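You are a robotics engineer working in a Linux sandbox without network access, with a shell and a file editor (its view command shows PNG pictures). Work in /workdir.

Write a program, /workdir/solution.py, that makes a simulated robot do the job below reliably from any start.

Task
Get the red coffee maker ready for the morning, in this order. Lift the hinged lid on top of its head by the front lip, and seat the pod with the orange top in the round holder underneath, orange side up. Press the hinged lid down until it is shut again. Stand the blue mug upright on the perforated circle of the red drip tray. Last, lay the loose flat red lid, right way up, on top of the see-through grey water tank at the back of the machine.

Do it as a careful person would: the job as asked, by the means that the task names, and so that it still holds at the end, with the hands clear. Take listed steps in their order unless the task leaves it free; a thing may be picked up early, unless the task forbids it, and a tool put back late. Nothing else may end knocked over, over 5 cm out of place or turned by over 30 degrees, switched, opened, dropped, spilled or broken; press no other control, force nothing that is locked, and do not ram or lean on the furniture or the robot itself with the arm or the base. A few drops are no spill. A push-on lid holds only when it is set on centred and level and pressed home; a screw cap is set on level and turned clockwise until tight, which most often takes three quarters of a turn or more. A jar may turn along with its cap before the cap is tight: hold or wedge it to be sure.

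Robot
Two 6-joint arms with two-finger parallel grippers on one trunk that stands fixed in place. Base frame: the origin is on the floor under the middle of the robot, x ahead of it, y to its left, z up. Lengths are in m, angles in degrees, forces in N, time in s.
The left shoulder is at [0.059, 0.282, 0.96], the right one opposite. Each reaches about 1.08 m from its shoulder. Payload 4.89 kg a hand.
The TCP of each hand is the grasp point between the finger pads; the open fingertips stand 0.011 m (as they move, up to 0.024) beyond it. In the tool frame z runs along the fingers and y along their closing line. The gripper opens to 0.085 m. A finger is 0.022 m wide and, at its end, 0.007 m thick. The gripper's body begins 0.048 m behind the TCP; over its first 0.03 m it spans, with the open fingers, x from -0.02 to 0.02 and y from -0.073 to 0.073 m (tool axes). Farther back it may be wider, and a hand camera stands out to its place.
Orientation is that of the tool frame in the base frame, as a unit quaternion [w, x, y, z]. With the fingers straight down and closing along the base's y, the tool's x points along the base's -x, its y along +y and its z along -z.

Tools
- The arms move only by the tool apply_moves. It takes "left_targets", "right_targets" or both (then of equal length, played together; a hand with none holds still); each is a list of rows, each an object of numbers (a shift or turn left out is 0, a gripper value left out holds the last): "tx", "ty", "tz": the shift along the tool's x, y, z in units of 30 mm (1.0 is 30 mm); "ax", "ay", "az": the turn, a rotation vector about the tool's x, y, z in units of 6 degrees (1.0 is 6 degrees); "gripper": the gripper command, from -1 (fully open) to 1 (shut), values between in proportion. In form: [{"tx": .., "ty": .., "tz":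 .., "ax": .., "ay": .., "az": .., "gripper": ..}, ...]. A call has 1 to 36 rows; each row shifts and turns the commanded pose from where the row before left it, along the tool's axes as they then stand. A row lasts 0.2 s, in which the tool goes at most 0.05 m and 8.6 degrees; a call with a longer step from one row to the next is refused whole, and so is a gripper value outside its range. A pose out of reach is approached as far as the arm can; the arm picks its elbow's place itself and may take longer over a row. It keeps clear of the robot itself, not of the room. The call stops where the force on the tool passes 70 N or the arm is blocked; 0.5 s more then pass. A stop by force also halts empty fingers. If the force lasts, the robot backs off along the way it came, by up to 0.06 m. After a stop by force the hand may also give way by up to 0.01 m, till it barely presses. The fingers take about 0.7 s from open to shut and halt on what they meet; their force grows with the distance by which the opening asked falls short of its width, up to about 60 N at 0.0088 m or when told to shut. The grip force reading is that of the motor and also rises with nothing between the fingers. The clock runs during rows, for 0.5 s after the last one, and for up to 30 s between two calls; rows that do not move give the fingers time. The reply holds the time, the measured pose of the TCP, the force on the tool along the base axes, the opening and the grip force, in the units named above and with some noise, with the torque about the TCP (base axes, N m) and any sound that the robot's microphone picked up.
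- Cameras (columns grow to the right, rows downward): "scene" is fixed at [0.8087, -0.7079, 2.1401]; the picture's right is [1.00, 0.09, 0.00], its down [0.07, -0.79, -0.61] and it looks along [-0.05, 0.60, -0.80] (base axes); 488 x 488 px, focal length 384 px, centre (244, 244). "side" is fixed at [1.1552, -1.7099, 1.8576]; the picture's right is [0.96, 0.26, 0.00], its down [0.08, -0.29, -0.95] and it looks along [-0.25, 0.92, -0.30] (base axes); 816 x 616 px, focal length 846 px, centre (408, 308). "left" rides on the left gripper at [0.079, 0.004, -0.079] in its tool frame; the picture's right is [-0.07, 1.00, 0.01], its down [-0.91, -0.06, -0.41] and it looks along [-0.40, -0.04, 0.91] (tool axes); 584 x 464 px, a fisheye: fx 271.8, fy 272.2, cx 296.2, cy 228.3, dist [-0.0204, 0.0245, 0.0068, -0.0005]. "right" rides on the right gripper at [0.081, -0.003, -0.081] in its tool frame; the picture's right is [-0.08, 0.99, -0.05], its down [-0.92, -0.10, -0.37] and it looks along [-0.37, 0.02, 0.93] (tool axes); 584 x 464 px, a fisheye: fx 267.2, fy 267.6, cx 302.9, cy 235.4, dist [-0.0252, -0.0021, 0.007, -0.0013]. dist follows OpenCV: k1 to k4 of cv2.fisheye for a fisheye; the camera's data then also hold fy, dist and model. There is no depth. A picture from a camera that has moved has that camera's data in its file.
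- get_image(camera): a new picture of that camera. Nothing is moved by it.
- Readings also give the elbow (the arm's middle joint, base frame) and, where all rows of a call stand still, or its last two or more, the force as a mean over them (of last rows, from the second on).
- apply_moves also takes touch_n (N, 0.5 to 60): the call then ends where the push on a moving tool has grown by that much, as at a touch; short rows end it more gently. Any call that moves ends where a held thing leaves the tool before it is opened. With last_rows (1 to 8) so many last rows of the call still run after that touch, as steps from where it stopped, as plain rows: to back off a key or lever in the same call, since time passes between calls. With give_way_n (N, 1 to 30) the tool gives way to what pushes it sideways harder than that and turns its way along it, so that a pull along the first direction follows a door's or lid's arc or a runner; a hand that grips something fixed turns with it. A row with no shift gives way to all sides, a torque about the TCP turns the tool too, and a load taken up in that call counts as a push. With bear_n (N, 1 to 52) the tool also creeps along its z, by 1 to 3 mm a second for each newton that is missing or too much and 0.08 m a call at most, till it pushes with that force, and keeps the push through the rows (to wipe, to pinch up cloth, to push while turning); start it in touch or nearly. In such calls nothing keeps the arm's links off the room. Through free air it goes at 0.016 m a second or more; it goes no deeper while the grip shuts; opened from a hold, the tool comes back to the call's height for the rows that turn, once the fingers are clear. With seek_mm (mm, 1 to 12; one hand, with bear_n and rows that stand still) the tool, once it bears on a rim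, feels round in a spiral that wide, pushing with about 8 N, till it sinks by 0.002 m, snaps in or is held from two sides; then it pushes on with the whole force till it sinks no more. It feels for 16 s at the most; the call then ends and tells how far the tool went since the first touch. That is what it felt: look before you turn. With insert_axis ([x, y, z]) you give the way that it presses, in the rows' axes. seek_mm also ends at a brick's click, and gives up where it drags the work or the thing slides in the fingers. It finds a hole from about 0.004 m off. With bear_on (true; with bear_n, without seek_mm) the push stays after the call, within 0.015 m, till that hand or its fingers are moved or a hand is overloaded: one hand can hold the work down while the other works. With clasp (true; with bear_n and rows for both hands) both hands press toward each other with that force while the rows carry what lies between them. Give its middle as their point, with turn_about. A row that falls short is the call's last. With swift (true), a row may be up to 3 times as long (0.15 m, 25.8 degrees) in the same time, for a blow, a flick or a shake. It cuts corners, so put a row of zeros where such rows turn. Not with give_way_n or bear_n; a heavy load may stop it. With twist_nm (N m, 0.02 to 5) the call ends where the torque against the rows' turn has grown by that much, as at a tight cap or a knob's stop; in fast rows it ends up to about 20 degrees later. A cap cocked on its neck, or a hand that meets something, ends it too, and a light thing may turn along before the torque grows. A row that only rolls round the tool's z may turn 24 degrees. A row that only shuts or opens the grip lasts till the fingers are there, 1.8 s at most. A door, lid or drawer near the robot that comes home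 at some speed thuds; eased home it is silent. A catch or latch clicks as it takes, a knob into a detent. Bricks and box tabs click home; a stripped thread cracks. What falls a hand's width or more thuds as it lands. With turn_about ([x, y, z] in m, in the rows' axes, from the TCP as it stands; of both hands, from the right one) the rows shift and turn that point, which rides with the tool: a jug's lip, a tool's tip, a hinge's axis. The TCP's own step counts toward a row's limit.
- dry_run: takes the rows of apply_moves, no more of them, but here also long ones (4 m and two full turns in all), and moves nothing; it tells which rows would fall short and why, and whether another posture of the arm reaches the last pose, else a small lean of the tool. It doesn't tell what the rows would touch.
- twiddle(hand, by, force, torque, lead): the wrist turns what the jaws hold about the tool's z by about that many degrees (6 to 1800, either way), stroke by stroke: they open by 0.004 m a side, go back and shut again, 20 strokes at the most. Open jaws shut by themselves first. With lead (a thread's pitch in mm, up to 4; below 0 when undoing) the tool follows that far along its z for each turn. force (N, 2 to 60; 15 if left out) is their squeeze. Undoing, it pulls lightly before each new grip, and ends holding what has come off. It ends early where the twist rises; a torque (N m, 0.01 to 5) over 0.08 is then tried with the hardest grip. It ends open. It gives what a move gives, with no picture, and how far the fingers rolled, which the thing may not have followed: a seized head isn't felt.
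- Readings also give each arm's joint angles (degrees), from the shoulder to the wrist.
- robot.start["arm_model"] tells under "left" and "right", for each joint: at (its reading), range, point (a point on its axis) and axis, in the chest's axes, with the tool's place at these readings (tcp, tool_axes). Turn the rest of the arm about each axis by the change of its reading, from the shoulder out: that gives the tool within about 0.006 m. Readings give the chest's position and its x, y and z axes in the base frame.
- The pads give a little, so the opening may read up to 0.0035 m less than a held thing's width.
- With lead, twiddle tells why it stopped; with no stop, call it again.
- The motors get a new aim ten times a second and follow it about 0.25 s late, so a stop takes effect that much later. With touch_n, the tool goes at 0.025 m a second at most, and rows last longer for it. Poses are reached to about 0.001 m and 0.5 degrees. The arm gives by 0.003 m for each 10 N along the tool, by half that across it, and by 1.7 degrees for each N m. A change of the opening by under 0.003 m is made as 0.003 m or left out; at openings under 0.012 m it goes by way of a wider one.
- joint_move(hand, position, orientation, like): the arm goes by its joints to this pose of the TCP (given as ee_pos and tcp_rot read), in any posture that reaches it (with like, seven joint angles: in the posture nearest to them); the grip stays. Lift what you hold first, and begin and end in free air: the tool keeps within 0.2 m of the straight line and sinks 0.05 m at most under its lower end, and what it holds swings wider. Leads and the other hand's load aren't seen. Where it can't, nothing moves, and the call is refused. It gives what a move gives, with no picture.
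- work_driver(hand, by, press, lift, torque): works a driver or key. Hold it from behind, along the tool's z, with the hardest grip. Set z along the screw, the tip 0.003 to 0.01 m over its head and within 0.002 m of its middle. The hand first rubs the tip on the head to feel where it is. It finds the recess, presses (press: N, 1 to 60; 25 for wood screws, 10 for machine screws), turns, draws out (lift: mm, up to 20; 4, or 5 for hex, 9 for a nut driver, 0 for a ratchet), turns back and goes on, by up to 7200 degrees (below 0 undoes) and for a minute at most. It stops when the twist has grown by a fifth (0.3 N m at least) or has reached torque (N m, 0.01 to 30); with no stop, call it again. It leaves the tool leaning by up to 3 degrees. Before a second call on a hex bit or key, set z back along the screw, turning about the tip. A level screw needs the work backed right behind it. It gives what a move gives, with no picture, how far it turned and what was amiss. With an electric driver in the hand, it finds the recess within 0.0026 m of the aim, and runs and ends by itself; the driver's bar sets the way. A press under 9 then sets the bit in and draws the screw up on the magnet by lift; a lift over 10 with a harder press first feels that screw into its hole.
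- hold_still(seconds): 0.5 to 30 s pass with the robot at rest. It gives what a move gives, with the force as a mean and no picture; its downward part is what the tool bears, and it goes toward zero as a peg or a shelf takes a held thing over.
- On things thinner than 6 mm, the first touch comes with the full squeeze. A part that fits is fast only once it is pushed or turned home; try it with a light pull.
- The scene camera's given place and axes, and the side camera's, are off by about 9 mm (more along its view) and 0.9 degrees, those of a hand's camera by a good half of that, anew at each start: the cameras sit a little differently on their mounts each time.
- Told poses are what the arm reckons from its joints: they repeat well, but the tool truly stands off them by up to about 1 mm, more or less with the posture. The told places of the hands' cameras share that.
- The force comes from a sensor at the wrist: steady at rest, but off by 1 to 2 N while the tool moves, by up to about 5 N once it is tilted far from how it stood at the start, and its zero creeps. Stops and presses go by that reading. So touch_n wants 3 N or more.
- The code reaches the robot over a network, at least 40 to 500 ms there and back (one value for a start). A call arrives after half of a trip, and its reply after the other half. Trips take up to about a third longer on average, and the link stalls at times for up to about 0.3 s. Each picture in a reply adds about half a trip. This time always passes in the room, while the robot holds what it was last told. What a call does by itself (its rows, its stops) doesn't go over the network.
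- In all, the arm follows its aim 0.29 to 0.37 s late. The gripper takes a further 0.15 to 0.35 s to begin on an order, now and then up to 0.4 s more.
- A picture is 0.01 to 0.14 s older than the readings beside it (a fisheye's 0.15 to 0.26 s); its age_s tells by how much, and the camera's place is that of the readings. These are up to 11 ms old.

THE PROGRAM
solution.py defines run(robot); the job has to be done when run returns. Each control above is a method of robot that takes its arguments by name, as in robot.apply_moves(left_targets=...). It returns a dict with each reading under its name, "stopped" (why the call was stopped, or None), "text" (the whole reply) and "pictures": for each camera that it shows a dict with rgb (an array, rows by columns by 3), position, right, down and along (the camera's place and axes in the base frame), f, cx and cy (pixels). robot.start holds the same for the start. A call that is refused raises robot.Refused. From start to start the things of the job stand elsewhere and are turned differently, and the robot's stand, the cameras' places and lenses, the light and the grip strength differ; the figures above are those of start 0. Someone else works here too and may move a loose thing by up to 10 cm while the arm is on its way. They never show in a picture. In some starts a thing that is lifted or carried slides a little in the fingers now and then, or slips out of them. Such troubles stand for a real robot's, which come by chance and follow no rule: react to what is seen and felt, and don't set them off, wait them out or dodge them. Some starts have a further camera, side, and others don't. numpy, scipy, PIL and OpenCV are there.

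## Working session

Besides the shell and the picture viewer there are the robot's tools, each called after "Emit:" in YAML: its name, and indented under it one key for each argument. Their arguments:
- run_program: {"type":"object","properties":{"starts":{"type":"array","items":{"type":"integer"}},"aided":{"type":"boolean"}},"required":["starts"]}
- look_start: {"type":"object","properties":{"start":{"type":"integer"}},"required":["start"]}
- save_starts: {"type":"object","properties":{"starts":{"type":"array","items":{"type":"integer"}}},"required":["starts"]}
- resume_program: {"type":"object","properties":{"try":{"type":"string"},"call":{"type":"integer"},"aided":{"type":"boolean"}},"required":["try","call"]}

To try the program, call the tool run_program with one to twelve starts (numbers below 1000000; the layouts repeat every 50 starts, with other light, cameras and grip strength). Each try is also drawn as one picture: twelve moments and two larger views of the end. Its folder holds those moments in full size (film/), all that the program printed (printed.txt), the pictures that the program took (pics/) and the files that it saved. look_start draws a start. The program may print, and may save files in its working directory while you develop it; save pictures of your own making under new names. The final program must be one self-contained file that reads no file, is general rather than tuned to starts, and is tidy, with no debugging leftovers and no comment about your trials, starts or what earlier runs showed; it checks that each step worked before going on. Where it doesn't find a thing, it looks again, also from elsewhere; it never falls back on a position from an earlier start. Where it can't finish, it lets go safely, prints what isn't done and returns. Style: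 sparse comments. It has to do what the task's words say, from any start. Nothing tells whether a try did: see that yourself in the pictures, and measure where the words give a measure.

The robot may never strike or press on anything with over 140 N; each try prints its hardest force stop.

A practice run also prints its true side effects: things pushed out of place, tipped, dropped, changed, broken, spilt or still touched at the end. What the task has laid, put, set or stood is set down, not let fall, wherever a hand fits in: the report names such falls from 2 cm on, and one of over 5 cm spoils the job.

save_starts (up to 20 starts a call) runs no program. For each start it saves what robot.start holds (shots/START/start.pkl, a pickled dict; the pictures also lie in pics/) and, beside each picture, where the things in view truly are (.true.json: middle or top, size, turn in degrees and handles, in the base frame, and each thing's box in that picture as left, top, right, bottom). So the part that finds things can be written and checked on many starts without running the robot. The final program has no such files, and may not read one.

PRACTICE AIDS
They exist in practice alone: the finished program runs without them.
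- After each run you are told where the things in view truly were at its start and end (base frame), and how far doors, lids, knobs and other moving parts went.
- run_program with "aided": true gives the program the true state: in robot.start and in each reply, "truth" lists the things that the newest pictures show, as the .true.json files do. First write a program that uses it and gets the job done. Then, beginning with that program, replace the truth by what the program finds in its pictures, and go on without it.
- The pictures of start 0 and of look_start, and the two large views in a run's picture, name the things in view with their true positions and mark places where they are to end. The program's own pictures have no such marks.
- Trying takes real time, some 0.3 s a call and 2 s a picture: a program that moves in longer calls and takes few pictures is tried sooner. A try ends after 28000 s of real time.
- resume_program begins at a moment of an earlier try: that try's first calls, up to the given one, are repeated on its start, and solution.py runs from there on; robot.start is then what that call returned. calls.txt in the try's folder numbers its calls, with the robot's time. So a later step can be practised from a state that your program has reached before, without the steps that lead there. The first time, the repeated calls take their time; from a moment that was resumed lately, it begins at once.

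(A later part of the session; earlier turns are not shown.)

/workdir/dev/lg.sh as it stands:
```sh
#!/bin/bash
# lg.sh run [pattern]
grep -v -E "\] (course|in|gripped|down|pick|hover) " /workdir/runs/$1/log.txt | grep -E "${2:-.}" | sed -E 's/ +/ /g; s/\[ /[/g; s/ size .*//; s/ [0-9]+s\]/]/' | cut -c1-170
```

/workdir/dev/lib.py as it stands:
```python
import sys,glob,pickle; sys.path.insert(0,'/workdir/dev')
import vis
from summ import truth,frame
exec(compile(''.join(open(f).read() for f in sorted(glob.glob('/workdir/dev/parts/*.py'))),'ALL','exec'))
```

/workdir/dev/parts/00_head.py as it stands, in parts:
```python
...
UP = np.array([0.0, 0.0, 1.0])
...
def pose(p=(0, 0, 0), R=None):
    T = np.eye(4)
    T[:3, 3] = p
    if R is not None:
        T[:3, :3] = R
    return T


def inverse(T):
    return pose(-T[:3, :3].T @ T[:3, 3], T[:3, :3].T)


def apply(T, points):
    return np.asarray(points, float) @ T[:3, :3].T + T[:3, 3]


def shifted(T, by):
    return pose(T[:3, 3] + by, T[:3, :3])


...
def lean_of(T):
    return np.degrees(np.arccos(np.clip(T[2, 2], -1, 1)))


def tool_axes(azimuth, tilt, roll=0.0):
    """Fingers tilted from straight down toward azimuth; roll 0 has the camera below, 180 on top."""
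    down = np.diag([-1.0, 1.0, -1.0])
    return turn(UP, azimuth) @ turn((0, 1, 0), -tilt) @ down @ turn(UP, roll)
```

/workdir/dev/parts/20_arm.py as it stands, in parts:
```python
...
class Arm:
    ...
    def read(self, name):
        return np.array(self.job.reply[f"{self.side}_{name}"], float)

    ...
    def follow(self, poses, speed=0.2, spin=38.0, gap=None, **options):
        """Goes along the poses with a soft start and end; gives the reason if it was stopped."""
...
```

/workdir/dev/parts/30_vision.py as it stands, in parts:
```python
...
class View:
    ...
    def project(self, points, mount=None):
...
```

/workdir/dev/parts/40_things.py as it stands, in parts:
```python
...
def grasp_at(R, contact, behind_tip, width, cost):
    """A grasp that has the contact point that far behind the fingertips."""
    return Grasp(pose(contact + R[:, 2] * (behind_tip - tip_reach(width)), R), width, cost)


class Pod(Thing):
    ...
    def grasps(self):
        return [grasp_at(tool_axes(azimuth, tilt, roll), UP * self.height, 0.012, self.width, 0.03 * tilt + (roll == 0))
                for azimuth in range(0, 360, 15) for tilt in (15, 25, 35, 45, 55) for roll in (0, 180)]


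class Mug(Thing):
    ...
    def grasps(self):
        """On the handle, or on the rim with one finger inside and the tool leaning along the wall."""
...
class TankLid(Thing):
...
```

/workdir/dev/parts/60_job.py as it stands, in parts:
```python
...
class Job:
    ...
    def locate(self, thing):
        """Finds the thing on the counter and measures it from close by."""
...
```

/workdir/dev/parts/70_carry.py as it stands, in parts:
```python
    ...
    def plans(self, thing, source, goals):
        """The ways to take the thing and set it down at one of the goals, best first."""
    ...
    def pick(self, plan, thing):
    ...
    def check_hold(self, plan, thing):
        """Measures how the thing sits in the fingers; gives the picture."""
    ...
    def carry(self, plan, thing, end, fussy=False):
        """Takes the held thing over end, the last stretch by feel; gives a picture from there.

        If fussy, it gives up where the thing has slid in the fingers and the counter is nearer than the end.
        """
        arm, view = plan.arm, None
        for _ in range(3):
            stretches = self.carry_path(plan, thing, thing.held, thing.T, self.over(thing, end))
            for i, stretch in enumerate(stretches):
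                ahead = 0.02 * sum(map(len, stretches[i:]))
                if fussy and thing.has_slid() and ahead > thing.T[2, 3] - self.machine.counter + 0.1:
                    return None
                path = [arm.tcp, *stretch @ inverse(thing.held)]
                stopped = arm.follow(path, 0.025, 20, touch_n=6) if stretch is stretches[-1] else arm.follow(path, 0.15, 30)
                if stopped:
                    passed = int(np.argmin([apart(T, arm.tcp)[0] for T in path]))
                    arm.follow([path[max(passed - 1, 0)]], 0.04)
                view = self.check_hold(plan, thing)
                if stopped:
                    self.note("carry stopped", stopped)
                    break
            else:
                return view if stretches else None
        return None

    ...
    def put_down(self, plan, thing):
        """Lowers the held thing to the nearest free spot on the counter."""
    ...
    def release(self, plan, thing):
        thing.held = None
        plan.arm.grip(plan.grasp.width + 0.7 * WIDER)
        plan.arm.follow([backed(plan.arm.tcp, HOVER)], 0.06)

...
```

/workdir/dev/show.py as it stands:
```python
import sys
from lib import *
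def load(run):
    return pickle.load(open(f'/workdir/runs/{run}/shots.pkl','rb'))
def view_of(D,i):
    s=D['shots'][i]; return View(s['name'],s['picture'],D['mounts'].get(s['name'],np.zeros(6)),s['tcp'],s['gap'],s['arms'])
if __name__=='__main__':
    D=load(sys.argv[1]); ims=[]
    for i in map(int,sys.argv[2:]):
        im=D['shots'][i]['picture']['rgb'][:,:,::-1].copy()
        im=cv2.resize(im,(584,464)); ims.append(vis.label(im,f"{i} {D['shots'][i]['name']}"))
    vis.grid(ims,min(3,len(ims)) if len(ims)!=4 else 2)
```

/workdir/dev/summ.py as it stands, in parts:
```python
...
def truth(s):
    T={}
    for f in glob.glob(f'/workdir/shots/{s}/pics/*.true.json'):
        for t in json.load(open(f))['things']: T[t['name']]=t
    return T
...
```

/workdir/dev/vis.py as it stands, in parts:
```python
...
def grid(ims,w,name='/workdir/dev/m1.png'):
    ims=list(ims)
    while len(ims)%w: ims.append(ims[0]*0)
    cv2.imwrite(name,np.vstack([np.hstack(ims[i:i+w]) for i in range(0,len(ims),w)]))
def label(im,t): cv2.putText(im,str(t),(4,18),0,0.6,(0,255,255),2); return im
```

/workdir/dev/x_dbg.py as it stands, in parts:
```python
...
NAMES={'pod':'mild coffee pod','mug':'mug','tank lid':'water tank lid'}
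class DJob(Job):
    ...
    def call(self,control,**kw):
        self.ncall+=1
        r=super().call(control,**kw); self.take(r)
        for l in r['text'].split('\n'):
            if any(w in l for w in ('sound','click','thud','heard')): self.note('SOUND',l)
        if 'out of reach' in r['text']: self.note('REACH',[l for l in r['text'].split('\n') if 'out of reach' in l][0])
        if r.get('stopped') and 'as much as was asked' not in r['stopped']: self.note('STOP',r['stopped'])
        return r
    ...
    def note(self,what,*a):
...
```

Emit:
run_program:
  starts: [2,3,6,7,8,9]
  aided: true

```text
start 2: the program ran to its end; ended at 288 s after 153 calls; force stops 0; side effects: none; picture: runs/025_start2/film.png
truly, at the start (base frame, m): coffee maker lid middle [0.813, 0.37, 1.11], turned to -0.0 degrees (shut 0.0, open 80.0); mild coffee pod middle [0.715, 0.119, 0.838], turned -123.0 degrees; pod holder top [0.808, 0.355, 1.052], turned -19.0 degrees; mug middle [0.778, -0.162, 0.86], turned -70.0 degrees; drip tray top [0.797, 0.34, 0.848], turned -31.0 degrees; water tank lid middle [0.853, 0.061, 0.828], turned 180.0 degrees; coffee maker water tank middle [0.879, 0.504, 0.967], turned 161.0 degrees
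truly, at the end (base frame, m): coffee maker lid middle [0.812, 0.371, 1.11], turned to 0.2 degrees (shut 0.0, open 80.0); mild coffee pod middle [0.807, 0.357, 1.073], turned -126.0 degrees; pod holder top [0.806, 0.356, 1.052], turned -19.0 degrees; mug middle [0.798, 0.323, 0.891], turned -95.0 degrees; drip tray top [0.797, 0.34, 0.848], turned -31.0 degrees; water tank lid middle [0.879, 0.503, 1.07], turned 161.0 degrees; coffee maker water tank middle [0.878, 0.504, 0.967], turned 161.0 degrees
truly, parts that move: coffee maker lid turns from 0 (shut) to 80 (open) degrees: -0 at the start, -0 to 76.1 on the way, 0.2 at the end; eight ounce brew button slides from 0 (shut) to 2 (open) mm: -0 at the start, -0 to -0 on the way, -0 at the end; six ounce brew button slides from 0 (shut) to 2 (open) mm: -0 at the start, -0 to -0 on the way, -0 at the end; coffee maker power button slides from 0 (shut) to 2 (open) mm: -0 at the start, -0 to -0 on the way, -0 at the end; tap spout turns from 0 (shut) to -60 (open) degrees: 0 at the start, 0 to 0 on the way, 0 at the end; tap lever turns from 0 (shut) to 55 (open) degrees: 0 at the start, 0 to 0 on the way, 0 at the end; drying rack link turns from 0 (shut) to 85 (open) degrees: -0 at the start, -0 to -0 on the way, -0 at the end; drying rack link turns from 0 (shut) to 85 (open) degrees: -0 at the start, -0 to -0 on the way, -0 at the end

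start 3: the program ran to its end; ended at 684 s after 319 calls; force stops 0; side effects: none; picture: runs/025_start3/film.png
truly, at the start (base frame, m): coffee maker lid middle [0.865, 0.152, 1.221], turned to -0.0 degrees (shut 0.0, open 80.0); mild coffee pod middle [0.772, -0.064, 0.944], turned -103.0 degrees; pod holder top [0.857, 0.138, 1.162], turned -31.0 degrees; mug middle [0.606, -0.477, 0.97], turned 37.0 degrees; drip tray top [0.843, 0.116, 0.957], turned -28.0 degrees; water tank lid middle [0.864, -0.128, 0.933], turned 71.0 degrees; coffee maker water tank middle [0.96, 0.27, 1.075], turned 149.0 degrees
truly, at the end (base frame, m): coffee maker lid middle [0.865, 0.152, 1.221], turned to 0.3 degrees (shut 0.0, open 80.0); mild coffee pod middle [0.855, 0.139, 1.183], turned -88.0 degrees; mug middle [0.839, 0.101, 1.006], turned -105.0 degrees; drip tray top [0.843, 0.116, 0.957], turned -28.0 degrees; water tank lid middle [0.96, 0.268, 1.18], turned 149.0 degrees; coffee maker water tank middle [0.96, 0.269, 1.075], turned 149.0 degrees
truly, parts that move: coffee maker lid turns from 0 (shut) to 80 (open) degrees: -0 at the start, -0 to 76.4 on the way, 0.3 at the end; eight ounce brew button slides from 0 (shut) to 2 (open) mm: -0 at the start, -0 to -0 on the way, -0 at the end; six ounce brew button slides from 0 (shut) to 2 (open) mm: -0 at the start, -0 to -0 on the way, -0 at the end; coffee maker power button slides from 0 (shut) to 2 (open) mm: -0 at the start, -0 to -0 on the way, -0 at the end; tap lever turns from 0 (shut) to 55 (open) degrees: 0 at the start, 0 to 0 on the way, 0 at the end; tap spout turns from 0 (shut) to -60 (open) degrees: 0 at the start, 0 to 0 on the way, 0 at the end; drying rack link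 turns from 0 (shut) to 85 (open) degrees: -0 at the start, -0 to -0 on the way, -0 at the end; drying rack link turns from 0 (shut) to 85 (open) degrees: -0 at the start, -0 to -0 on the way, -0 at the end

start 6: the program ran to its end; ended at 673 s after 346 calls; force stops 0; side effects: none; picture: runs/025_start6/film.png
truly, at the start (base frame, m): coffee maker lid middle [0.817, 0.336, 1.294], turned to -0.0 degrees (shut 0.0, open 80.0); mild coffee pod middle [0.684, -0.025, 0.989], turned 131.0 degrees; pod holder top [0.812, 0.319, 1.229], turned -18.0 degrees; mug middle [0.784, -0.245, 1.016], turned 125.0 degrees; drip tray top [0.798, 0.277, 1.004], turned -1.0 degrees; water tank lid middle [0.894, -0.008, 0.978], turned 171.0 degrees; coffee maker water tank middle [0.889, 0.486, 1.134], turned 162.0 degrees; pod coffee maker middle [0.859, 0.394, 1.118], turned -18.0 degrees; coffee maker drip tray middle [0.818, 0.275, 0.985], turned -1.0 degrees; eight ounce brew button middle [0.901, 0.335, 1.133], slid to -0.0 (shut 0.0, open 0.002); six ounce brew button middle [0.901, 0.335, 1.098], slid to -0.0 (shut 0.0, open 0.002); coffee maker power button middle [0.901, 0.335, 1.06], slid to -0.0 (shut 0.0, open 0.002)
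truly, at the end (base frame, m): coffee maker lid middle [0.815, 0.337, 1.294], turned to 0.2 degrees (shut 0.0, open 80.0); mild coffee pod middle [0.809, 0.322, 1.252], turned 154.0 degrees; pod holder top [0.81, 0.32, 1.229], turned -19.0 degrees; mug middle [0.781, 0.289, 1.055], turned 147.0 degrees; drip tray top [0.798, 0.277, 1.004], turned -1.0 degrees; water tank lid middle [0.89, 0.487, 1.249], turned 161.0 degrees; coffee maker water tank middle [0.889, 0.486, 1.134], turned 161.0 degrees
truly, parts that move: coffee maker lid turns from 0 (shut) to 80 (open) degrees: -0 at the start, -0 to 76.7 on the way, 0.2 at the end; eight ounce brew button slides from 0 (shut) to 2 (open) mm: -0 at the start, -0 to -0 on the way, -0 at the end; six ounce brew button slides from 0 (shut) to 2 (open) mm: -0 at the start, -0 to -0 on the way, -0 at the end; coffee maker power button slides from 0 (shut) to 2 (open) mm: -0 at the start, -0 to -0 on the way, -0 at the end; tap lever turns from 0 (shut) to 55 (open) degrees: 0 at the start, 0 to 0 on the way, 0 at the end; tap spout turns from 0 (shut) to -60 (open) degrees: 0 at the start, 0 to 0 on the way, 0 at the end; drying rack link turns from 0 (shut) to 85 (open) degrees: -0 at the start, -0 to -0 on the way, -0 at the end; drying rack link turns from 0 (shut) to 85 (open) degrees: -0 at the start, -0 to -0 on the way, -0 at the end

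start 7: the program ran to its end; ended at 413 s after 207 calls; force stops 0; side effects: none; picture: runs/025_start7/film.png
truly, at the start (base frame, m): coffee maker lid middle [0.835, 0.196, 1.099], turned to -0.0 degrees (shut 0.0, open 80.0); mild coffee pod middle [0.724, 0.017, 0.827], turned 120.0 degrees; mug middle [0.714, -0.435, 0.848], turned -123.0 degrees; drip tray top [0.817, 0.154, 0.836], turned -43.0 degrees; water tank lid middle [0.856, -0.102, 0.816], turned -22.0 degrees; coffee maker water tank middle [0.915, 0.321, 0.956], turned 155.0 degrees
truly, at the end (base frame, m): coffee maker lid middle [0.834, 0.196, 1.099], turned to 0.3 degrees (shut 0.0, open 80.0); mild coffee pod middle [0.826, 0.18, 1.061], turned 125.0 degrees; pod holder top [0.827, 0.181, 1.041], turned -25.0 degrees; mug middle [0.814, 0.138, 0.879], turned -100.0 degrees; drip tray top [0.817, 0.154, 0.836], turned -43.0 degrees; water tank lid middle [0.912, 0.321, 1.058], turned -25.0 degrees; coffee maker water tank middle [0.915, 0.321, 0.956], turned 155.0 degrees
truly, parts that move: coffee maker lid turns from 0 (shut) to 80 (open) degrees: -0 at the start, -0 to 75.9 on the way, 0.3 at the end; eight ounce brew button slides from 0 (shut) to 2 (open) mm: -0 at the start, -0 to -0 on the way, -0 at the end; six ounce brew button slides from 0 (shut) to 2 (open) mm: -0 at the start, -0 to -0 on the way, -0 at the end; coffee maker power button slides from 0 (shut) to 2 (open) mm: -0 at the start, -0 to -0 on the way, -0 at the end; tap spout turns from 0 (shut) to -60 (open) degrees: 0 at the start, 0 to 0 on the way, 0 at the end; tap lever turns from 0 (shut) to 55 (open) degrees: 0 at the start, 0 to 0 on the way, 0 at the end; drying rack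 link turns from 0 (shut) to 85 (open) degrees: 0 at the start, 0 to 0 on the way, 0 at the end

start 8: the program ran to its end; ended at 443 s after 214 calls; force stops 0; side effects: none; picture: runs/025_start8/film.png
truly, at the start (base frame, m): coffee maker lid middle [0.847, 0.264, 1.208], turned to -0.0 degrees (shut 0.0, open 80.0); mild coffee pod middle [0.688, 0.067, 0.933], turned -76.0 degrees; pod holder top [0.841, 0.249, 1.149], turned -24.0 degrees; mug middle [0.812, -0.363, 0.959], turned -97.0 degrees; drip tray top [0.819, 0.225, 0.946], turned -11.0 degrees; water tank lid middle [0.866, -0.034, 0.922], turned 52.0 degrees; coffee maker water tank middle [0.926, 0.392, 1.063], turned 156.0 degrees
truly, at the end (base frame, m): coffee maker lid middle [0.846, 0.264, 1.208], turned to 0.3 degrees (shut 0.0, open 80.0); mild coffee pod middle [0.84, 0.25, 1.17], turned -90.0 degrees; pod holder top [0.839, 0.25, 1.149], turned -24.0 degrees; mug middle [0.818, 0.209, 0.994], turned -98.0 degrees; drip tray top [0.819, 0.225, 0.946], turned -12.0 degrees; water tank lid middle [0.925, 0.391, 1.167], turned 156.0 degrees; coffee maker water tank middle [0.925, 0.392, 1.063], turned 156.0 degrees
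truly, parts that move: coffee maker lid turns from 0 (shut) to 80 (open) degrees: -0 at the start, -0 to 77 on the way, 0.3 at the end; eight ounce brew button slides from 0 (shut) to 2 (open) mm: -0 at the start, -0 to -0 on the way, -0 at the end; six ounce brew button slides from 0 (shut) to 2 (open) mm: -0 at the start, -0 to -0 on the way, -0 at the end; coffee maker power button slides from 0 (shut) to 2 (open) mm: -0 at the start, -0 to -0 on the way, -0 at the end; tap lever turns from 0 (shut) to 55 (open) degrees: 0 at the start, 0 to 0 on the way, 0 at the end; tap spout turns from 0 (shut) to -60 (open) degrees: 0 at the start, 0 to 0 on the way, 0 at the end; drying rack link turns from 0 (shut) to 85 (open) degrees: -0 at the start, -0 to -0 on the way, -0 at the end

start 9: the program ran to its end; ended at 391 s after 204 calls; force stops 0; side effects: none; picture: runs/025_start9/film.png
truly, at the start (base frame, m): coffee maker lid middle [0.873, 0.272, 1.296], turned to -0.0 degrees (shut 0.0, open 80.0); mild coffee pod middle [0.755, -0.023, 1.001], turned -85.0 degrees; pod holder top [0.866, 0.256, 1.233], turned -25.0 degrees; mug middle [0.681, -0.405, 1.029], turned -167.0 degrees; drip tray top [0.849, 0.218, 1.015], turned -6.0 degrees; water tank lid middle [0.897, -0.14, 0.989], turned -66.0 degrees; coffee maker water tank middle [0.961, 0.407, 1.141], turned 155.0 degrees; pod coffee maker middle [0.921, 0.323, 1.125], turned -25.0 degrees; coffee maker drip tray middle [0.87, 0.213, 0.997], turned -6.0 degrees; eight ounce brew button middle [0.953, 0.261, 1.14], slid to -0.0 (shut 0.0, open 0.002)
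truly, at the end (base frame, m): coffee maker lid middle [0.871, 0.273, 1.297], turned to 0.3 degrees (shut 0.0, open 80.0); mild coffee pod middle [0.863, 0.26, 1.256], turned -55.0 degrees; pod holder top [0.863, 0.257, 1.233], turned -26.0 degrees; mug middle [0.851, 0.197, 1.066], turned -111.0 degrees; drip tray top [0.849, 0.218, 1.015], turned -6.0 degrees; water tank lid middle [0.96, 0.406, 1.253], turned -25.0 degrees; coffee maker water tank middle [0.961, 0.407, 1.141], turned 154.0 degrees
truly, parts that move: coffee maker lid turns from 0 (shut) to 80 (open) degrees: -0 at the start, -0 to 76.5 on the way, 0.3 at the end; eight ounce brew button slides from 0 (shut) to 2 (open) mm: -0 at the start, -0 to -0 on the way, -0 at the end; six ounce brew button slides from 0 (shut) to 2 (open) mm: -0 at the start, -0 to -0 on the way, -0 at the end; coffee maker power button slides from 0 (shut) to 2 (open) mm: -0 at the start, -0 to -0 on the way, -0 at the end; tap lever turns from 0 (shut) to 55 (open) degrees: 0 at the start, 0 to 0 on the way, 0 at the end; tap spout turns from 0 (shut) to -60 (open) degrees: 0 at the start, 0 to 0 on the way, 0 at the end
```

```bash
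cd /workdir/dev; python3 brief.py 025
```

```text
2: S0.68[0.5 -0. 0.2] |pod 1.7 L 15.0 I0.72[-0.1 2.6 -0.8] 2.4/0 P11.2 |mug 1.5 R 55.0 I0.46[2.7 -3.2 0.2] 2.2/0 |lid 1.8 L 12.0 I0.81[1.4 -0.5 0.4] 0.3/0 [153 p59] FINAL lid 0.2 mug 2.7/0 tank 1.4/0 yaw -0.0
3: S0.62[-0.8 -0.6 -0.9] |pod 2.0 L 35.0 I0.59[-1.9 0.1 -0.5] 2.7/0 P53.4 |mug 2.8 R 45.0 I0.43[-0.3 -5.5 -0.8] 4.1/0 |lid 0.8 R via 12.0 [139 p48] STOP r 11 (right hand): the held thing left the tool; the commanded po slid43 [143 p49] TROUBLE the tank lid is not in the hand |lid 0.3 R via 0.0 |lid 1.6 L 42.0 [181 p65] PUT DOWN slid6 |lid 2.0 L 42.0 [206 p75] PUT DOWN |lid 2.0 L 42.0 slid5 [231 p85] PUT DOWN [234 p86] STOP r 8 (left hand): the held thing left the tool; the commanded pose slid68 [238 p87] TROUBLE the tank lid is not in the hand |lid 2.0 L 42.0 [252 p94] PUT DOWN slid5 |lid 2.0 L 42.0 [277 p104] PUT DOWN |lid 2.0 L 42.0 slid3 I0.83[1.1 -0.5 1.2] 0.5/0 [319 p120] FINAL lid 0.3 mug 2.5/0 tank 1.0/0 yaw 0.1
6: S0.58[1.4 -1.2 1.5] |pod 2.3 L 35.0 I0.62[0.1 -0.4 -0.8] 2.4/0 P56.4 |mug 3.3 L 55.0 I0.54[-2.9 2.8 1.2] 1.4/0 |lid 1.6 R via 24.0 |lid 1.4 L 34.0 [161 p54] TROUBLE the tank lid is not in the hand |lid 1.5 L 34.0 [183 p64] PUT DOWN |lid 1.9 L 34.0 [208 p74] PUT DOWN |lid 1.9 L 34.0 [233 p84] PUT DOWN |lid 1.8 L 34.0 [258 p94] PUT DOWN |lid 1.9 L 34.0 [283 p104] PUT DOWN |lid 1.9 L 34.0 I0.82[0.1 -0. 0.9] 0.6/0 [346 p120] FINAL lid 0.2 mug 1.1/0 tank 1.4/0 yaw -0.8
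7: S0.58[-0.1 0.6 -0.6] |pod 1.8 L 15.0 [53 p22] recheck failed fit 0.43/76 angle 77.0 /75.9 err [-0. 0.2 -0.6] yaw 0.8 I0.58[-2.4 0.1 -0.6] 2.3/0 P2.4 |mug 1.1 R 55.0 I0.42[1.8 -3.3 0.7] 2.0/0 |lid 5.5 L 24.0 [132 p52] SOUND heard: thud [132 p52] STOP r 7 (left hand): the held thing left the tool; the commanded pose slid140 [136 p53] TROUBLE the tank lid is not in the hand |lid 1.4 L 24.0 [147 p58] STOP r 6 (left hand): the held thing left the tool; the commanded pose slid41 [151 p59] TROUBLE the tank lid is not in the hand |lid 1.4 L 24.0 slid3 [165 p66] PUT DOWN |lid 1.4 L 24.0 I0.91[-1.1 0.6 1.2] 0.8/0 [207 p82] FINAL lid 0.3 mug 1.7/0 tank 3.0/0 yaw -0.3
8: S0.62[0.3 0.6 0.7] |pod 2.1 L 35.0 I0.61[0.5 0.6 -0.6] 2.8/0 P24. |mug 2.7 R 45.0 I0.47[0.5 -2.9 -1.] 2.0/0 |lid 1.0 R via 12.0 |lid 1.3 L 34.0 slid7 [151 p56] PUT DOWN |lid 1.7 L 34.0 slid6 [179 p67] SOUND heard: thud [179 p67] STOP r 12 (left hand): the held thing left the tool; the commanded pos slid302 [183 p68] TROUBLE the tank lid is not in the hand |lid 4.2 L 34.0 I0.83[0.4 -0.1 1.1] 0.2/0 [214 p81] FINAL lid 0.3 mug 2.8/0 tank 1.0/0 yaw -0.6
9: S0.57[-0.2 0.2 0.8] |pod 2.6 L 45.0 I0.63[-1.1 1.5 -1.] 2.0/0 P53.7 |mug 1.4 R 55.0 I0.38[0.2 -7.5 0.4] 3.0/0 |lid 2.8 R via 12.0 [145 p50] STOP r 11 (right hand): the held thing left the tool; the commanded po slid43 [149 p51] TROUBLE the tank lid is not in the hand |lid 3.3 L 57.0 slid5 [162 p57] PUT DOWN |lid 2.0 L 50.0 I0.81[-0. -0.7 0.7] 0.4/0 [204 p73] FINAL lid 0.3 mug 9.4/0 tank 1.4/0 yaw -0.7
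```

```bash
cd /workdir/dev; ./lg.sh 025_start7 | sed -n '/plan tank/,$p' | grep -E "hold|plan|STOP|PUT" | sed 's/tank lid //; s/hold fit//' | cut -c1-140 | head -24; echo; ./lg.sh 025_start6 | sed -n '/plan tank/,$p' | grep -E "hold|plan|STOP|PUT" | sed 's/tank lid //; s/hold fit//' | cut -c1-140 | head -24
```

```text
[115 p45] plan 5.5 left False 24.0 0.0073
[121 p47]  0.92/180 [-0.3 -0. 0.1 -0.8 0.5 -0.2] 0.0076 err [-0.5 0.4 0.5] yaw 0.3 lean 0.7/0
[123 p48]  0.96/187 [-0.2 0.1 0.2 0.3 0. -0.1] 0.0076 err [-0.2 0.5 0.1] yaw 0.2 lean 0.5/0
[125 p49]  0.89/173 [0.1 0. 0.1 0.4 0.1 0. ] 0.0076 err [0. 0.7 0.8] yaw 0.2 lean 0.5/0
[127 p50]  0.85/148 [-0.1 0.4 -0.2 -0.2 -0.2 -0.1] 0.0076 err [-0.7 0.8 0.4] yaw -0.3 lean 0.2/0
[129 p51]  0.93/167 [0.3 -0.4 -0. -0. 0.3 0.1] 0.0076 err [-0.6 0.3 1.1] yaw -0.5 lean 0.7/0
[131 p52]  0.97/174 [-0.2 -0. 0.1 -0.1 0.1 0.2] 0.0076 err [-0.9 0.2 1. ] yaw 0.1 lean 0.3/1
[132 p52] STOP stopped in row 7 (left hand): the held thing left the tool; the commanded pose is now the measured one
[134 p53]  0.01/1 [-0.2 0. 0. 0. 0.1 -0. ] 0.0 SLID 140.3 err [19.6 15.3 138.6] yaw 15.0 lean 0.2/0
[139 p55] plan 1.4 left False 24.0 0.0073
[144 p57]  0.90/131 [-0.3 0.2 -1.5 -0.1 1.4 -0.1] 0.0076 err [-1. 0.3 1.7] yaw 0.7 lean 1.4/0
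[146 p58]  0.97/140 [0.4 0. 0.5 -0.2 -1.1 0.3] 0.0076 err [-1. 0.1 1.1] yaw 0.4 lean 0.3/0
[147 p58] STOP stopped in row 6 (left hand): the held thing left the tool; the commanded pose is now the measured one
[149 p59]  0.23/31 [-4.9 -0.4 -3.7 2.3 2.9 -3.4] 0.0 SLID 41.0 err [-14.9 -2.1 42.2] yaw -5.6 lean 3.0/0
[154 p61] plan 1.4 left False 24.0 0.0073
[159 p63]  0.94/136 [-0.1 0.3 -1. -0.4 0.9 -0.6] 0.0076 err [-1.5 -0.3 1.3] yaw -0.1 lean 1.1/0
[161 p64]  0.94/137 [0.2 0.1 0.6 -0.1 -0.7 0.2] 0.0076 err [-0.4 0.3 1.3] yaw -0.3 lean 0.7/0
[163 p65]  0.96/140 [-0. -0. 0.3 0.1 -0.1 0.2] 0.0076 err [-0.3 0.3 1.1] yaw 0.2 lean 0.0/0
[165 p66]  0.93/134 [-1.4 -0. 2.5 0.2 0.4 -0.1] 0.0076 SLID 3.3 err [-0.3 0.5 0.8] yaw 0.4 lean 0.4/0
[165 p66] PUT DOWN
[167 p67]  0.93/134 [-0. 0. -0.1 0. 0. 0. ] 0.0076 SLID 3.2 err [-0.3 0.5 0.8] yaw 0.4 lean 0.4/0
[169 p68]  0.96/138 [0.3 0.1 0.2 -0.1 -0.2 0. ] 0.0076 SLID 2.9 err [-0.8 0.5 0.6] yaw 0.3 lean 0.2/0
[171 p69]  0.94/135 [0.3 0.1 -0.1 -0.1 -0. -0. ] 0.0076 SLID 2.8 err [-0.6 0.2 0.7] yaw 0.3 lean 0.2/0
[179 p71] plan 1.4 left False 24.0 0.0073

[136 p46] plan 1.6 right True 24.0 0.0082
[141 p48]  0.99/146 [-1.9 -0. 0.1 0.1 1.1 0.1] 0.0083 err [-0. -0.4 -0.3] yaw -0.3 lean 1.1/0
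[143 p49]  0.99/147 [0.2 -0.1 0.7 0. 0.2 -0. ] 0.0083 err [0.3 -0.3 0.3] yaw -0.3 lean 1.2/0
[145 p50]  0.99/146 [-0.2 -0.3 -0.5 0.4 0.1 0. ] 0.0083 err [0.1 0.4 0. ] yaw 0.3 lean 0.6/1
[153 p52] plan 1.4 left False 34.0 0.0082
[159 p54]  0.00/0 [0. 0. 0. 0. 0. 0.] 0.0 err [52.2 30. 0.6] yaw 0.2 lean 0.0/0
[165 p56] plan 1.5 left False 34.0 0.0082
[171 p58]  0.92/128 [-0.3 0.1 -1.4 0.2 -0.1 -0.1] 0.0083 err [-0.4 -0.4 1.6] yaw -0.0 lean 0.1/0
[173 p59]  0.94/130 [0.1 0.2 0.2 -0.1 0. -0.1] 0.0083 err [0. -1. 2.1] yaw -0.0 lean 0.1/0
[175 p60]  0.93/129 [-0.2 -0. -0.1 0.2 0.3 0.1] 0.0083 err [-0.5 -0.3 1.6] yaw 0.2 lean 0.4/0
[177 p61]  0.93/128 [0. 0. 0. 0.1 0.1 0.1] 0.0083 err [-0.7 -0.5 1.7] yaw -0.3 lean 0.2/0
[179 p62]  0.93/128 [0. 0. -0. -0.2 -0. -0.1] 0.0083 err [-0.1 -0.2 1.4] yaw 0.5 lean 0.3/1
[181 p63]  0.93/128 [0. 0.2 0.3 -0. 0.1 -0.2] 0.0083 err [0. -0.7 1.8] yaw 0.3 lean 0.2/1
[183 p64]  0.85/79 [6.1 -0.1 4.9 0.2 1.7 -0. ] 0.0083 err [7.7 -3.3 0.7] yaw 0.5 lean 1.7/0
[183 p64] PUT DOWN
[185 p65]  0.94/130 [-5.8 0. -4.6 -0.3 -2. 0.2] 0.0083 err [0.6 -0.7 1.7] yaw 0.1 lean 0.5/0
[187 p66]  0.93/128 [0.4 -0.1 -0.8 0.3 0.1 0.1] 0.0083 err [0.4 -0.4 2.4] yaw 0.2 lean 1.7/2
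[189 p67]  0.90/124 [-0.4 -0. 0.5 -0.1 -0. -0.2] 0.0083 err [-0.1 -1. 1.6] yaw 0.5 lean 0.5/1
[197 p69] plan 1.9 left False 34.0 0.0082
[202 p71]  0.93/129 [-0. 0.1 -1.7 -0.1 -0.3 -0.1] 0.0083 err [0.3 -0.6 1.9] yaw 0.4 lean 0.4/0
[204 p72]  0.94/129 [-0.2 0.2 0.7 -0.1 0.1 -0.1] 0.0083 err [0.6 -0.9 2.3] yaw 0.4 lean 0.3/0
[206 p73]  0.94/129 [-0.6 -0. -0.1 0.3 0.5 -0. ] 0.0083 err [0.7 -1. 1.5] yaw -0.4 lean 0.2/0
[208 p74]  0.88/80 [5.5 0.1 4.1 0. 1.9 -0.4] 0.0083 err [7.1 -2.8 0.6] yaw 0.4 lean 1.9/0
[208 p74] PUT DOWN
```

```bash
cd /workdir/dev; cat > crop.py <<'EOF'
import sys
from show import *
ims=[]
for a in sys.argv[1:]:
    if '_' in a: D=load(a); continue
    i=int(a); v=view_of(D,i); c=v.project(apply(v.tcp,(0,0,0.02))).astype(int)
    im=D['shots'][i]['picture']['rgb'][:,:,::-1][max(c[1]-90,0):c[1]+70,c[0]-90:c[0]+90]
    ims.append(vis.label(cv2.resize(im,(450,400),interpolation=cv2.INTER_CUBIC),a))
vis.grid(ims,3)
EOF
python3 crop.py 025_start7 49 50 51 025_start6 52 53 54
```

```text
(no output)
```

View /workdir/dev/m1.png

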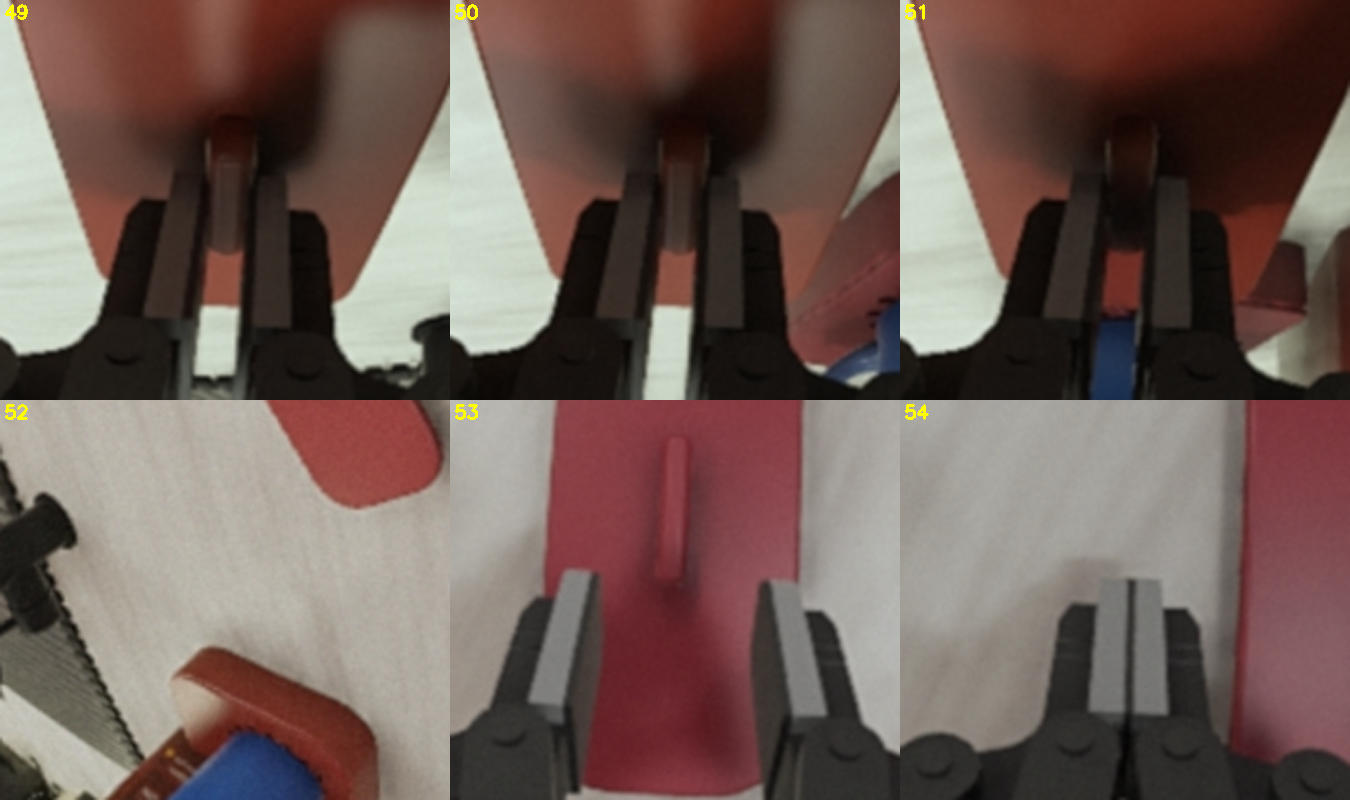

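```bash
cd /workdir/dev; cat > b2.py <<'EOF'
def shake(job,th,grasps,squeeze,label,n=14,speed=0.15):
    th.grasps=lambda:grasps; th.squeeze=squeeze
    try:
        job.locate(th); plan=job.plans(th,th.T,[th.T])[0]; arm=plan.arm; job.pick(plan,th); out=[]
        t=lambda:apply(inverse(arm.tcp),job.truth[NAMES[th.name]]['centre'])*1000
        c0=t(); d=-job.machine.along_counter[:3,0]*0.12; f=arm.read('gripper_force'); g=arm.gap
        for i in range(n):
            st=arm.follow([shifted(arm.tcp,d*(-1)**i)],speed); out.append(round(float(np.linalg.norm(t()-c0))))
            if st: break
        job.note('RES',f'{label} t{180-lean_of(plan.grasp.T):.0f} {f} {g} {out}')
        if not st: job.check_hold(plan,th); job.put_down(plan,th)
        job.release(plan,th)
    except Trouble as e: job.note('RES',label,str(e))
def body(job):
    th=job.tank_lid; G=TankLid.grasps(th); k=th.k
    tab=[g for g in G if g.width<0.02 and 20<180-lean_of(g.T)<45]; end=[g for g in G if g.width>0.02 and 180-lean_of(g.T)<45]
    wide=[grasp_at(tool_axes(a,t,180),UP*(0.0015+0.011*np.sin(np.radians(t))),0,0.0726*k,0.03*t) for a in (0,180) for t in (12,24,34)]
    for _ in range(2):
        shake(job,th,tab,0.085,'tab full'); shake(job,th,tab,0.002,'tab light'); shake(job,th,wide,0.085,'wide full')
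EOF
python3 mkexp.py 025_start7 45 b2.py
```

```text
(no output)
```

Emit:
resume_program:
  try: "025_start7"
  call: 115
  aided: true

```text
start 7: the program ran to its end; ended at 518 s after 141 calls; force stops 0; side effects: tank lid on the floor; tank lid was dropped, not set down; picture: runs/026_start7/film.png
truly, at the start (base frame, m): coffee maker lid middle [0.835, 0.196, 1.099], turned to -0.0 degrees (shut 0.0, open 80.0); mild coffee pod middle [0.724, 0.017, 0.827], turned 120.0 degrees; mug middle [0.714, -0.435, 0.848], turned -123.0 degrees; drip tray top [0.817, 0.154, 0.836], turned -43.0 degrees; water tank lid middle [0.856, -0.102, 0.816], turned -22.0 degrees; coffee maker water tank middle [0.915, 0.321, 0.956], turned 155.0 degrees
truly, at the end (base frame, m): coffee maker lid middle [0.834, 0.196, 1.099], turned to 0.4 degrees (shut 0.0, open 80.0); mild coffee pod middle [0.826, 0.18, 1.061], turned 125.0 degrees; pod holder top [0.827, 0.181, 1.041], turned -25.0 degrees; mug middle [0.814, 0.138, 0.879], turned -100.0 degrees; drip tray top [0.817, 0.154, 0.836], turned -43.0 degrees; water tank lid middle [0.517, -0.221, 0.012], turned 77.0 degrees; coffee maker water tank middle [0.915, 0.321, 0.956], turned 155.0 degrees; pod coffee maker middle [0.878, 0.243, 0.941], turned -25.0 degrees; coffee maker plug middle [0.939, 0.382, 0.819], turned 28.0 degrees; coffee maker cord middle [0.984, 0.388, 0.822]; paper towel roll middle [1.053, 0.478, 0.956], turned 36.0 degrees; eight ounce brew button middle [0.908, 0.186, 0.954], slid to -0.0 (shut 0.0, open 0.002); paper towel stand middle [1.05, 0.476, 0.961], turned 36.0 degrees; six ounce brew button middle [0.908, 0.186, 0.924], slid to -0.0 (shut 0.0, open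 0.002); coffee maker power button middle [0.908, 0.186, 0.89], slid to -0.0 (shut 0.0, open 0.002); coffee maker drip tray middle [0.829, 0.139, 0.821], turned -43.0 degrees
truly, parts that move: coffee maker lid turns from 0 (shut) to 80 (open) degrees: -0 at the start, -0 to 75.9 on the way, 0.4 at the end; eight ounce brew button slides from 0 (shut) to 2 (open) mm: -0 at the start, -0 to -0 on the way, -0 at the end; six ounce brew button slides from 0 (shut) to 2 (open) mm: -0 at the start, -0 to -0 on the way, -0 at the end; coffee maker power button slides from 0 (shut) to 2 (open) mm: -0 at the start, -0 to -0 on the way, -0 at the end; tap spout turns from 0 (shut) to -60 (open) degrees: 0 at the start, 0 to 0 on the way, 0 at the end; tap lever turns from 0 (shut) to 55 (open) degrees: 0 at the start, 0 to 0 on the way, 0 at the end; drying rack link turns from 0 (shut) to 85 (open) degrees: 0 at the start, 0 to 0 on the way, 0 at the end; drying rack link turns from 0 (shut) to 85 (open) degrees: 0 at the start, 0 to 0 on the way, 0 at the end
```

```bash
cd /workdir; dev/lg.sh 026_start7 RES
```

```text
[17 p4] RES tab full t24 55.3 0.0076 [1, 1, 1, 1, 1, 0, 40]
[43 p9] RES tab light t24 44.2 0.0076 [1, 0, 4, 4, 4, 4, 4, 4, 4, 4, 4, 4, 5, 4]
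[75 p16] RES wide full t12 55.4 0.0668 [1, 0, 1, 1, 0, 1, 0, 1, 1, 1, 1, 0, 1, 0]
[100 p23] RES tab full t24 55.8 0.0076 [1, 0, 4, 4, 4, 4, 40]
[122 p28] RES tab light t24 45.2 0.0076 [1, 1, 1, 1, 1, 7, 7, 7, 7, 792]
[140 p37] RES wide full the tank lid is nowhere to be seen
```

```bash
cd /workdir/dev; python3 - <<'EOF'
s=open('b2.py').read()
s=s.replace("d=-job.machine.along_counter[:3,0]*0.12;","d=-job.machine.along_counter[:3,0]*0.12*np.sign(apply(inverse(job.machine.along_counter),th.T[:3,3])[0]+0.06);")
s=s[:s.index('    for _ in range(2):')]+'''    for _ in range(3):
        shake(job,th,wide,0.085,'wide full',20); shake(job,th,end,0.085,'end full',20); shake(job,th,tab,0.085,'tab slow',12,0.04)
'''
open('b2.py','w').write(s)
EOF
python3 mkexp.py 025_start7 45 b2.py
```

```text
(no output)
```

Emit:
resume_program:
  try: "025_start7"
  call: 115
  aided: true

```text
start 7: the program ran to its end; ended at 598 s after 170 calls; force stops 0; side effects: none; picture: runs/027_start7/film.png
truly, at the start (base frame, m): coffee maker lid middle [0.835, 0.196, 1.099], turned to -0.0 degrees (shut 0.0, open 80.0); mild coffee pod middle [0.724, 0.017, 0.827], turned 120.0 degrees; mug middle [0.714, -0.435, 0.848], turned -123.0 degrees; drip tray top [0.817, 0.154, 0.836], turned -43.0 degrees; water tank lid middle [0.856, -0.102, 0.816], turned -22.0 degrees; coffee maker water tank middle [0.915, 0.321, 0.956], turned 155.0 degrees
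truly, at the end (base frame, m): coffee maker lid middle [0.834, 0.196, 1.099], turned to 0.4 degrees (shut 0.0, open 80.0); pod holder top [0.827, 0.181, 1.041], turned -25.0 degrees; mug middle [0.814, 0.138, 0.879], turned -100.0 degrees; drip tray top [0.817, 0.154, 0.836], turned -43.0 degrees; water tank lid middle [0.813, -0.096, 0.816], turned -15.0 degrees; coffee maker water tank middle [0.915, 0.321, 0.956], turned 155.0 degrees; coffee maker drip tray middle [0.829, 0.139, 0.821], turned -43.0 degrees; tap lever middle [1.019, 0.07, 0.861], turned to 0.0 degrees (shut 0.0, open 55.0); coffee maker power button middle [0.908, 0.186, 0.89], slid to -0.0 (shut 0.0, open 0.002); six ounce brew button middle [0.908, 0.186, 0.924], slid to -0.0 (shut 0.0, open 0.002); eight ounce brew button middle [0.908, 0.186, 0.954], slid to -0.0 (shut 0.0, open 0.002); mug middle [0.907, -0.39, 0.849], turned 150.0 degrees; pod coffee maker middle [0.878, 0.243, 0.941], turned -25.0 degrees; tap spout middle [1.112, 0.02, 1.116], turned to 0.0 degrees (shut 0.0, open -60.0); tumbler middle [1.16, -0.317, 0.845], turned -23.0 degrees
truly, parts that move: coffee maker lid turns from 0 (shut) to 80 (open) degrees: -0 at the start, -0 to 0.4 on the way, 0.4 at the end; tap lever turns from 0 (shut) to 55 (open) degrees: 0 at the start, 0 to 0 on the way, 0 at the end; eight ounce brew button slides from 0 (shut) to 2 (open) mm: -0 at the start, -0 to -0 on the way, -0 at the end; six ounce brew button slides from 0 (shut) to 2 (open) mm: -0 at the start, -0 to -0 on the way, -0 at the end; coffee maker power button slides from 0 (shut) to 2 (open) mm: -0 at the start, -0 to -0 on the way, -0 at the end; tap spout turns from 0 (shut) to -60 (open) degrees: 0 at the start, 0 to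 0 on the way, 0 at the end; drying rack link turns from 0 (shut) to 85 (open) degrees: 0 at the start, 0 to 0 on the way, 0 at the end; drying rack link turns from 0 (shut) to 85 (open) degrees: 0 at the start, 0 to 0 on the way, 0 at the end
```

```bash
cd /workdir; dev/lg.sh 027_start7 RES
```

```text
[30 p4] RES wide full t12 55.2 0.0668 [1, 0, 1, 1, 1, 1, 1, 1, 1, 0, 0, 1, 1, 0, 0, 0, 6, 5, 6, 6]
[50 p11] RES end full t0 55.8 0.038 [1, 1, 40]
[64 p16] RES tab slow the tank lid is not in the hand
[75 p21] RES wide full t12 54.8 0.0668 [1]
[94 p27] RES end full t0 54.5 0.038 [0, 0, 0, 1, 40]
[108 p32] RES tab slow the tank lid is not in the hand
[119 p37] RES wide full t12 55.0 0.0668 [1]
[137 p43] RES end full t0 54.9 0.038 [1, 1, 1, 68]
[161 p48] RES tab slow t24 55.6 0.0076 [0, 6, 7, 6, 6, 7, 6, 7, 7, 7, 6, 6]
```

```bash
cd /workdir; sed -n '/end full t0 55.8/,/end full t0 54.9/p' runs/027_start7/log.txt | sed -E 's/ +/ /g' | cut -c1-190 | head -24
```

```text
[50 p11 349s] RES end full t0 55.8 0.038 [1, 1, 40]
[55 p13 357s] located fit 1.00/100 tank lid err [-1. -0.6 0.5] yaw 0.4 lean 0.0/0
[57 p14 361s] hover fit 0.95/116 [0.0006 0.166 ]
[57 p14 361s] pick tank lid err [-0.6 -0.1 0.5] yaw 0.2 lean 0.0/0
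[58 p14 365s] down [ 0.6 -0.2 1. ] [0.0012 0.1853]
[59 p14 367s] gripped 0.0076 55.8 [0.5 0.2 1.3]
[60 p15 367s] hold fit 1.00/132 [-0.1 -0.3 -1.2 0.4 -0.1 -0.1] 0.0076 tank lid err [0.8 0.3 1.9] yaw 0.5 lean 0.6/0
[61 p15 370s] STOP stopped in row 7 (right hand): the held thing left the tool; the commanded pose is now the measured one
[62 p16 370s] hold fit 0.19/23 [-3. -0.1 -0.4 0.5 -8.9 -0.9] 0.0 SLID 39.1 tank lid err [ 4.7 -1.1 40.8] yaw 0.4 lean 8.7/0
[64 p16 374s] RES tab slow the tank lid is not in the hand
[67 p18 378s] located fit 1.00/102 tank lid err [-0.6 -1. 0.5] yaw 0.6 lean 0.0/0
[69 p19 381s] hover fit 0.94/172 [0.0006 0.0815]
[69 p19 381s] pick tank lid err [-0.5 -0.4 0.5] yaw 0.5 lean 0.0/0
[70 p19 385s] down [ 0.2 -0.6 0.5] [0.0007 0.1997]
[71 p19 387s] gripped 0.0668 54.6 [-0.8 -0.4 3.3]
[72 p20 387s] hold fit 1.00/208 [ 0.6 -0.3 -0.8 0.2 0. -0.1] 0.0668 tank lid err [-0.8 0.3 1.8] yaw 0.6 lean 0.4/0
[74 p21 390s] hold fit 1.00/209 [-0.2 0.2 0.2 -0.3 0. 0.1] 0.0668 tank lid err [0.1 0.4 1.7] yaw 0.6 lean 0.2/0
[75 p21 392s] REACH right hand out of reach, approached as far as the arm can: row 5 (row 5: joint 3 at its end (1 is at the shoulder); short by 0.005 m and 0.0 degrees)
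[75 p21 392s] RES wide full t12 54.8 0.0668 [1]
[77 p21 395s] REACH right hand out of reach, approached as far as the arm can: row 2 (row 2: joint 3 at its end (1 is at the shoulder); short by 0.009 m and 0.0 degrees)
[82 p24 402s] located fit 1.00/102 tank lid err [ 0.2 -0.8 0.5] yaw 0.6 lean 0.0/0
[84 p25 407s] hover fit 1.00/171 [0.0008 0.1624]
[84 p25 407s] pick tank lid err [0.4 0. 0.5] yaw 0.4 lean 0.0/0
[85 p25 411s] down [-0.3 -0.5 0.1] [0.0008 0.1262]
```

```bash
cd /workdir/dev; cat > b3.py <<'EOF'
def shake(job,th,grasps,squeeze,label,n=40,speed=0.15,still=False):
    th.grasps=lambda:grasps; th.squeeze=squeeze; done=0; ev=[]; m=job.machine; info=''
    home=apply(m.along_counter,np.array([-0.1,-0.38,0])*m.scale)
    for _ in range(6):
      if done>=n: break
      try:
        job.locate(th); plan=job.plans(th,th.T,[pose(home,th.T[:3,:3])])[0]; arm=plan.arm; job.pick(plan,th)
        t=lambda:apply(inverse(arm.tcp),job.truth[NAMES[th.name]]['centre'])*1000
        c0=c00=t(); d=m.along_counter[:3,0]*0.05; info=f"t{180-lean_of(plan.grasp.T):.0f} {arm.read('gripper_force')} {arm.gap}"
        T0=shifted(arm.tcp,(home-th.T[:3,3])*(1,1,0))
        while done<n:
            st=job.call('hold_still',seconds=1.8)['stopped'] if still else arm.follow([shifted(T0,d*(-1)**done)],speed); done+=1
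            e=np.linalg.norm(t()-c0)
            if e>2.2: ev.append(f'{done}:{e:.0f}'); c0=t()
            if st or np.linalg.norm(c0-c00)>4: break
        job.check_hold(plan,th); job.put_down(plan,th); job.release(plan,th)
      except (Trouble,IndexError) as e: ev.append('T' if 'hand' in str(e) else str(e)[:12])
    job.note('RES',f'{label} {info} n={done} {" ".join(ev)}')
def body(job):
    th=job.tank_lid; G=TankLid.grasps(th); k=th.k
    tab=lambda t:[g for g in G if g.width<0.02 and abs(180-lean_of(g.T)-t)<1]
    wide=lambda t:[grasp_at(tool_axes(a,t,180),UP*(0.001+0.011*np.sin(np.radians(t))),0,0.0726*k,0.03*t) for a in (0,180)]
    shake(job,th,tab(24),0.085,'tab still',still=True)
    for t in (0,24,50):
        shake(job,th,wide(t),0.085,'wide full'); shake(job,th,tab(t),0.085,'tab full')
    shake(job,th,wide(24),0.002,'wide light'); shake(job,th,tab(24),0.0001,'tab light')
EOF
python3 mkexp.py 025_start7 45 b3.py
```

```text
(no output)
```

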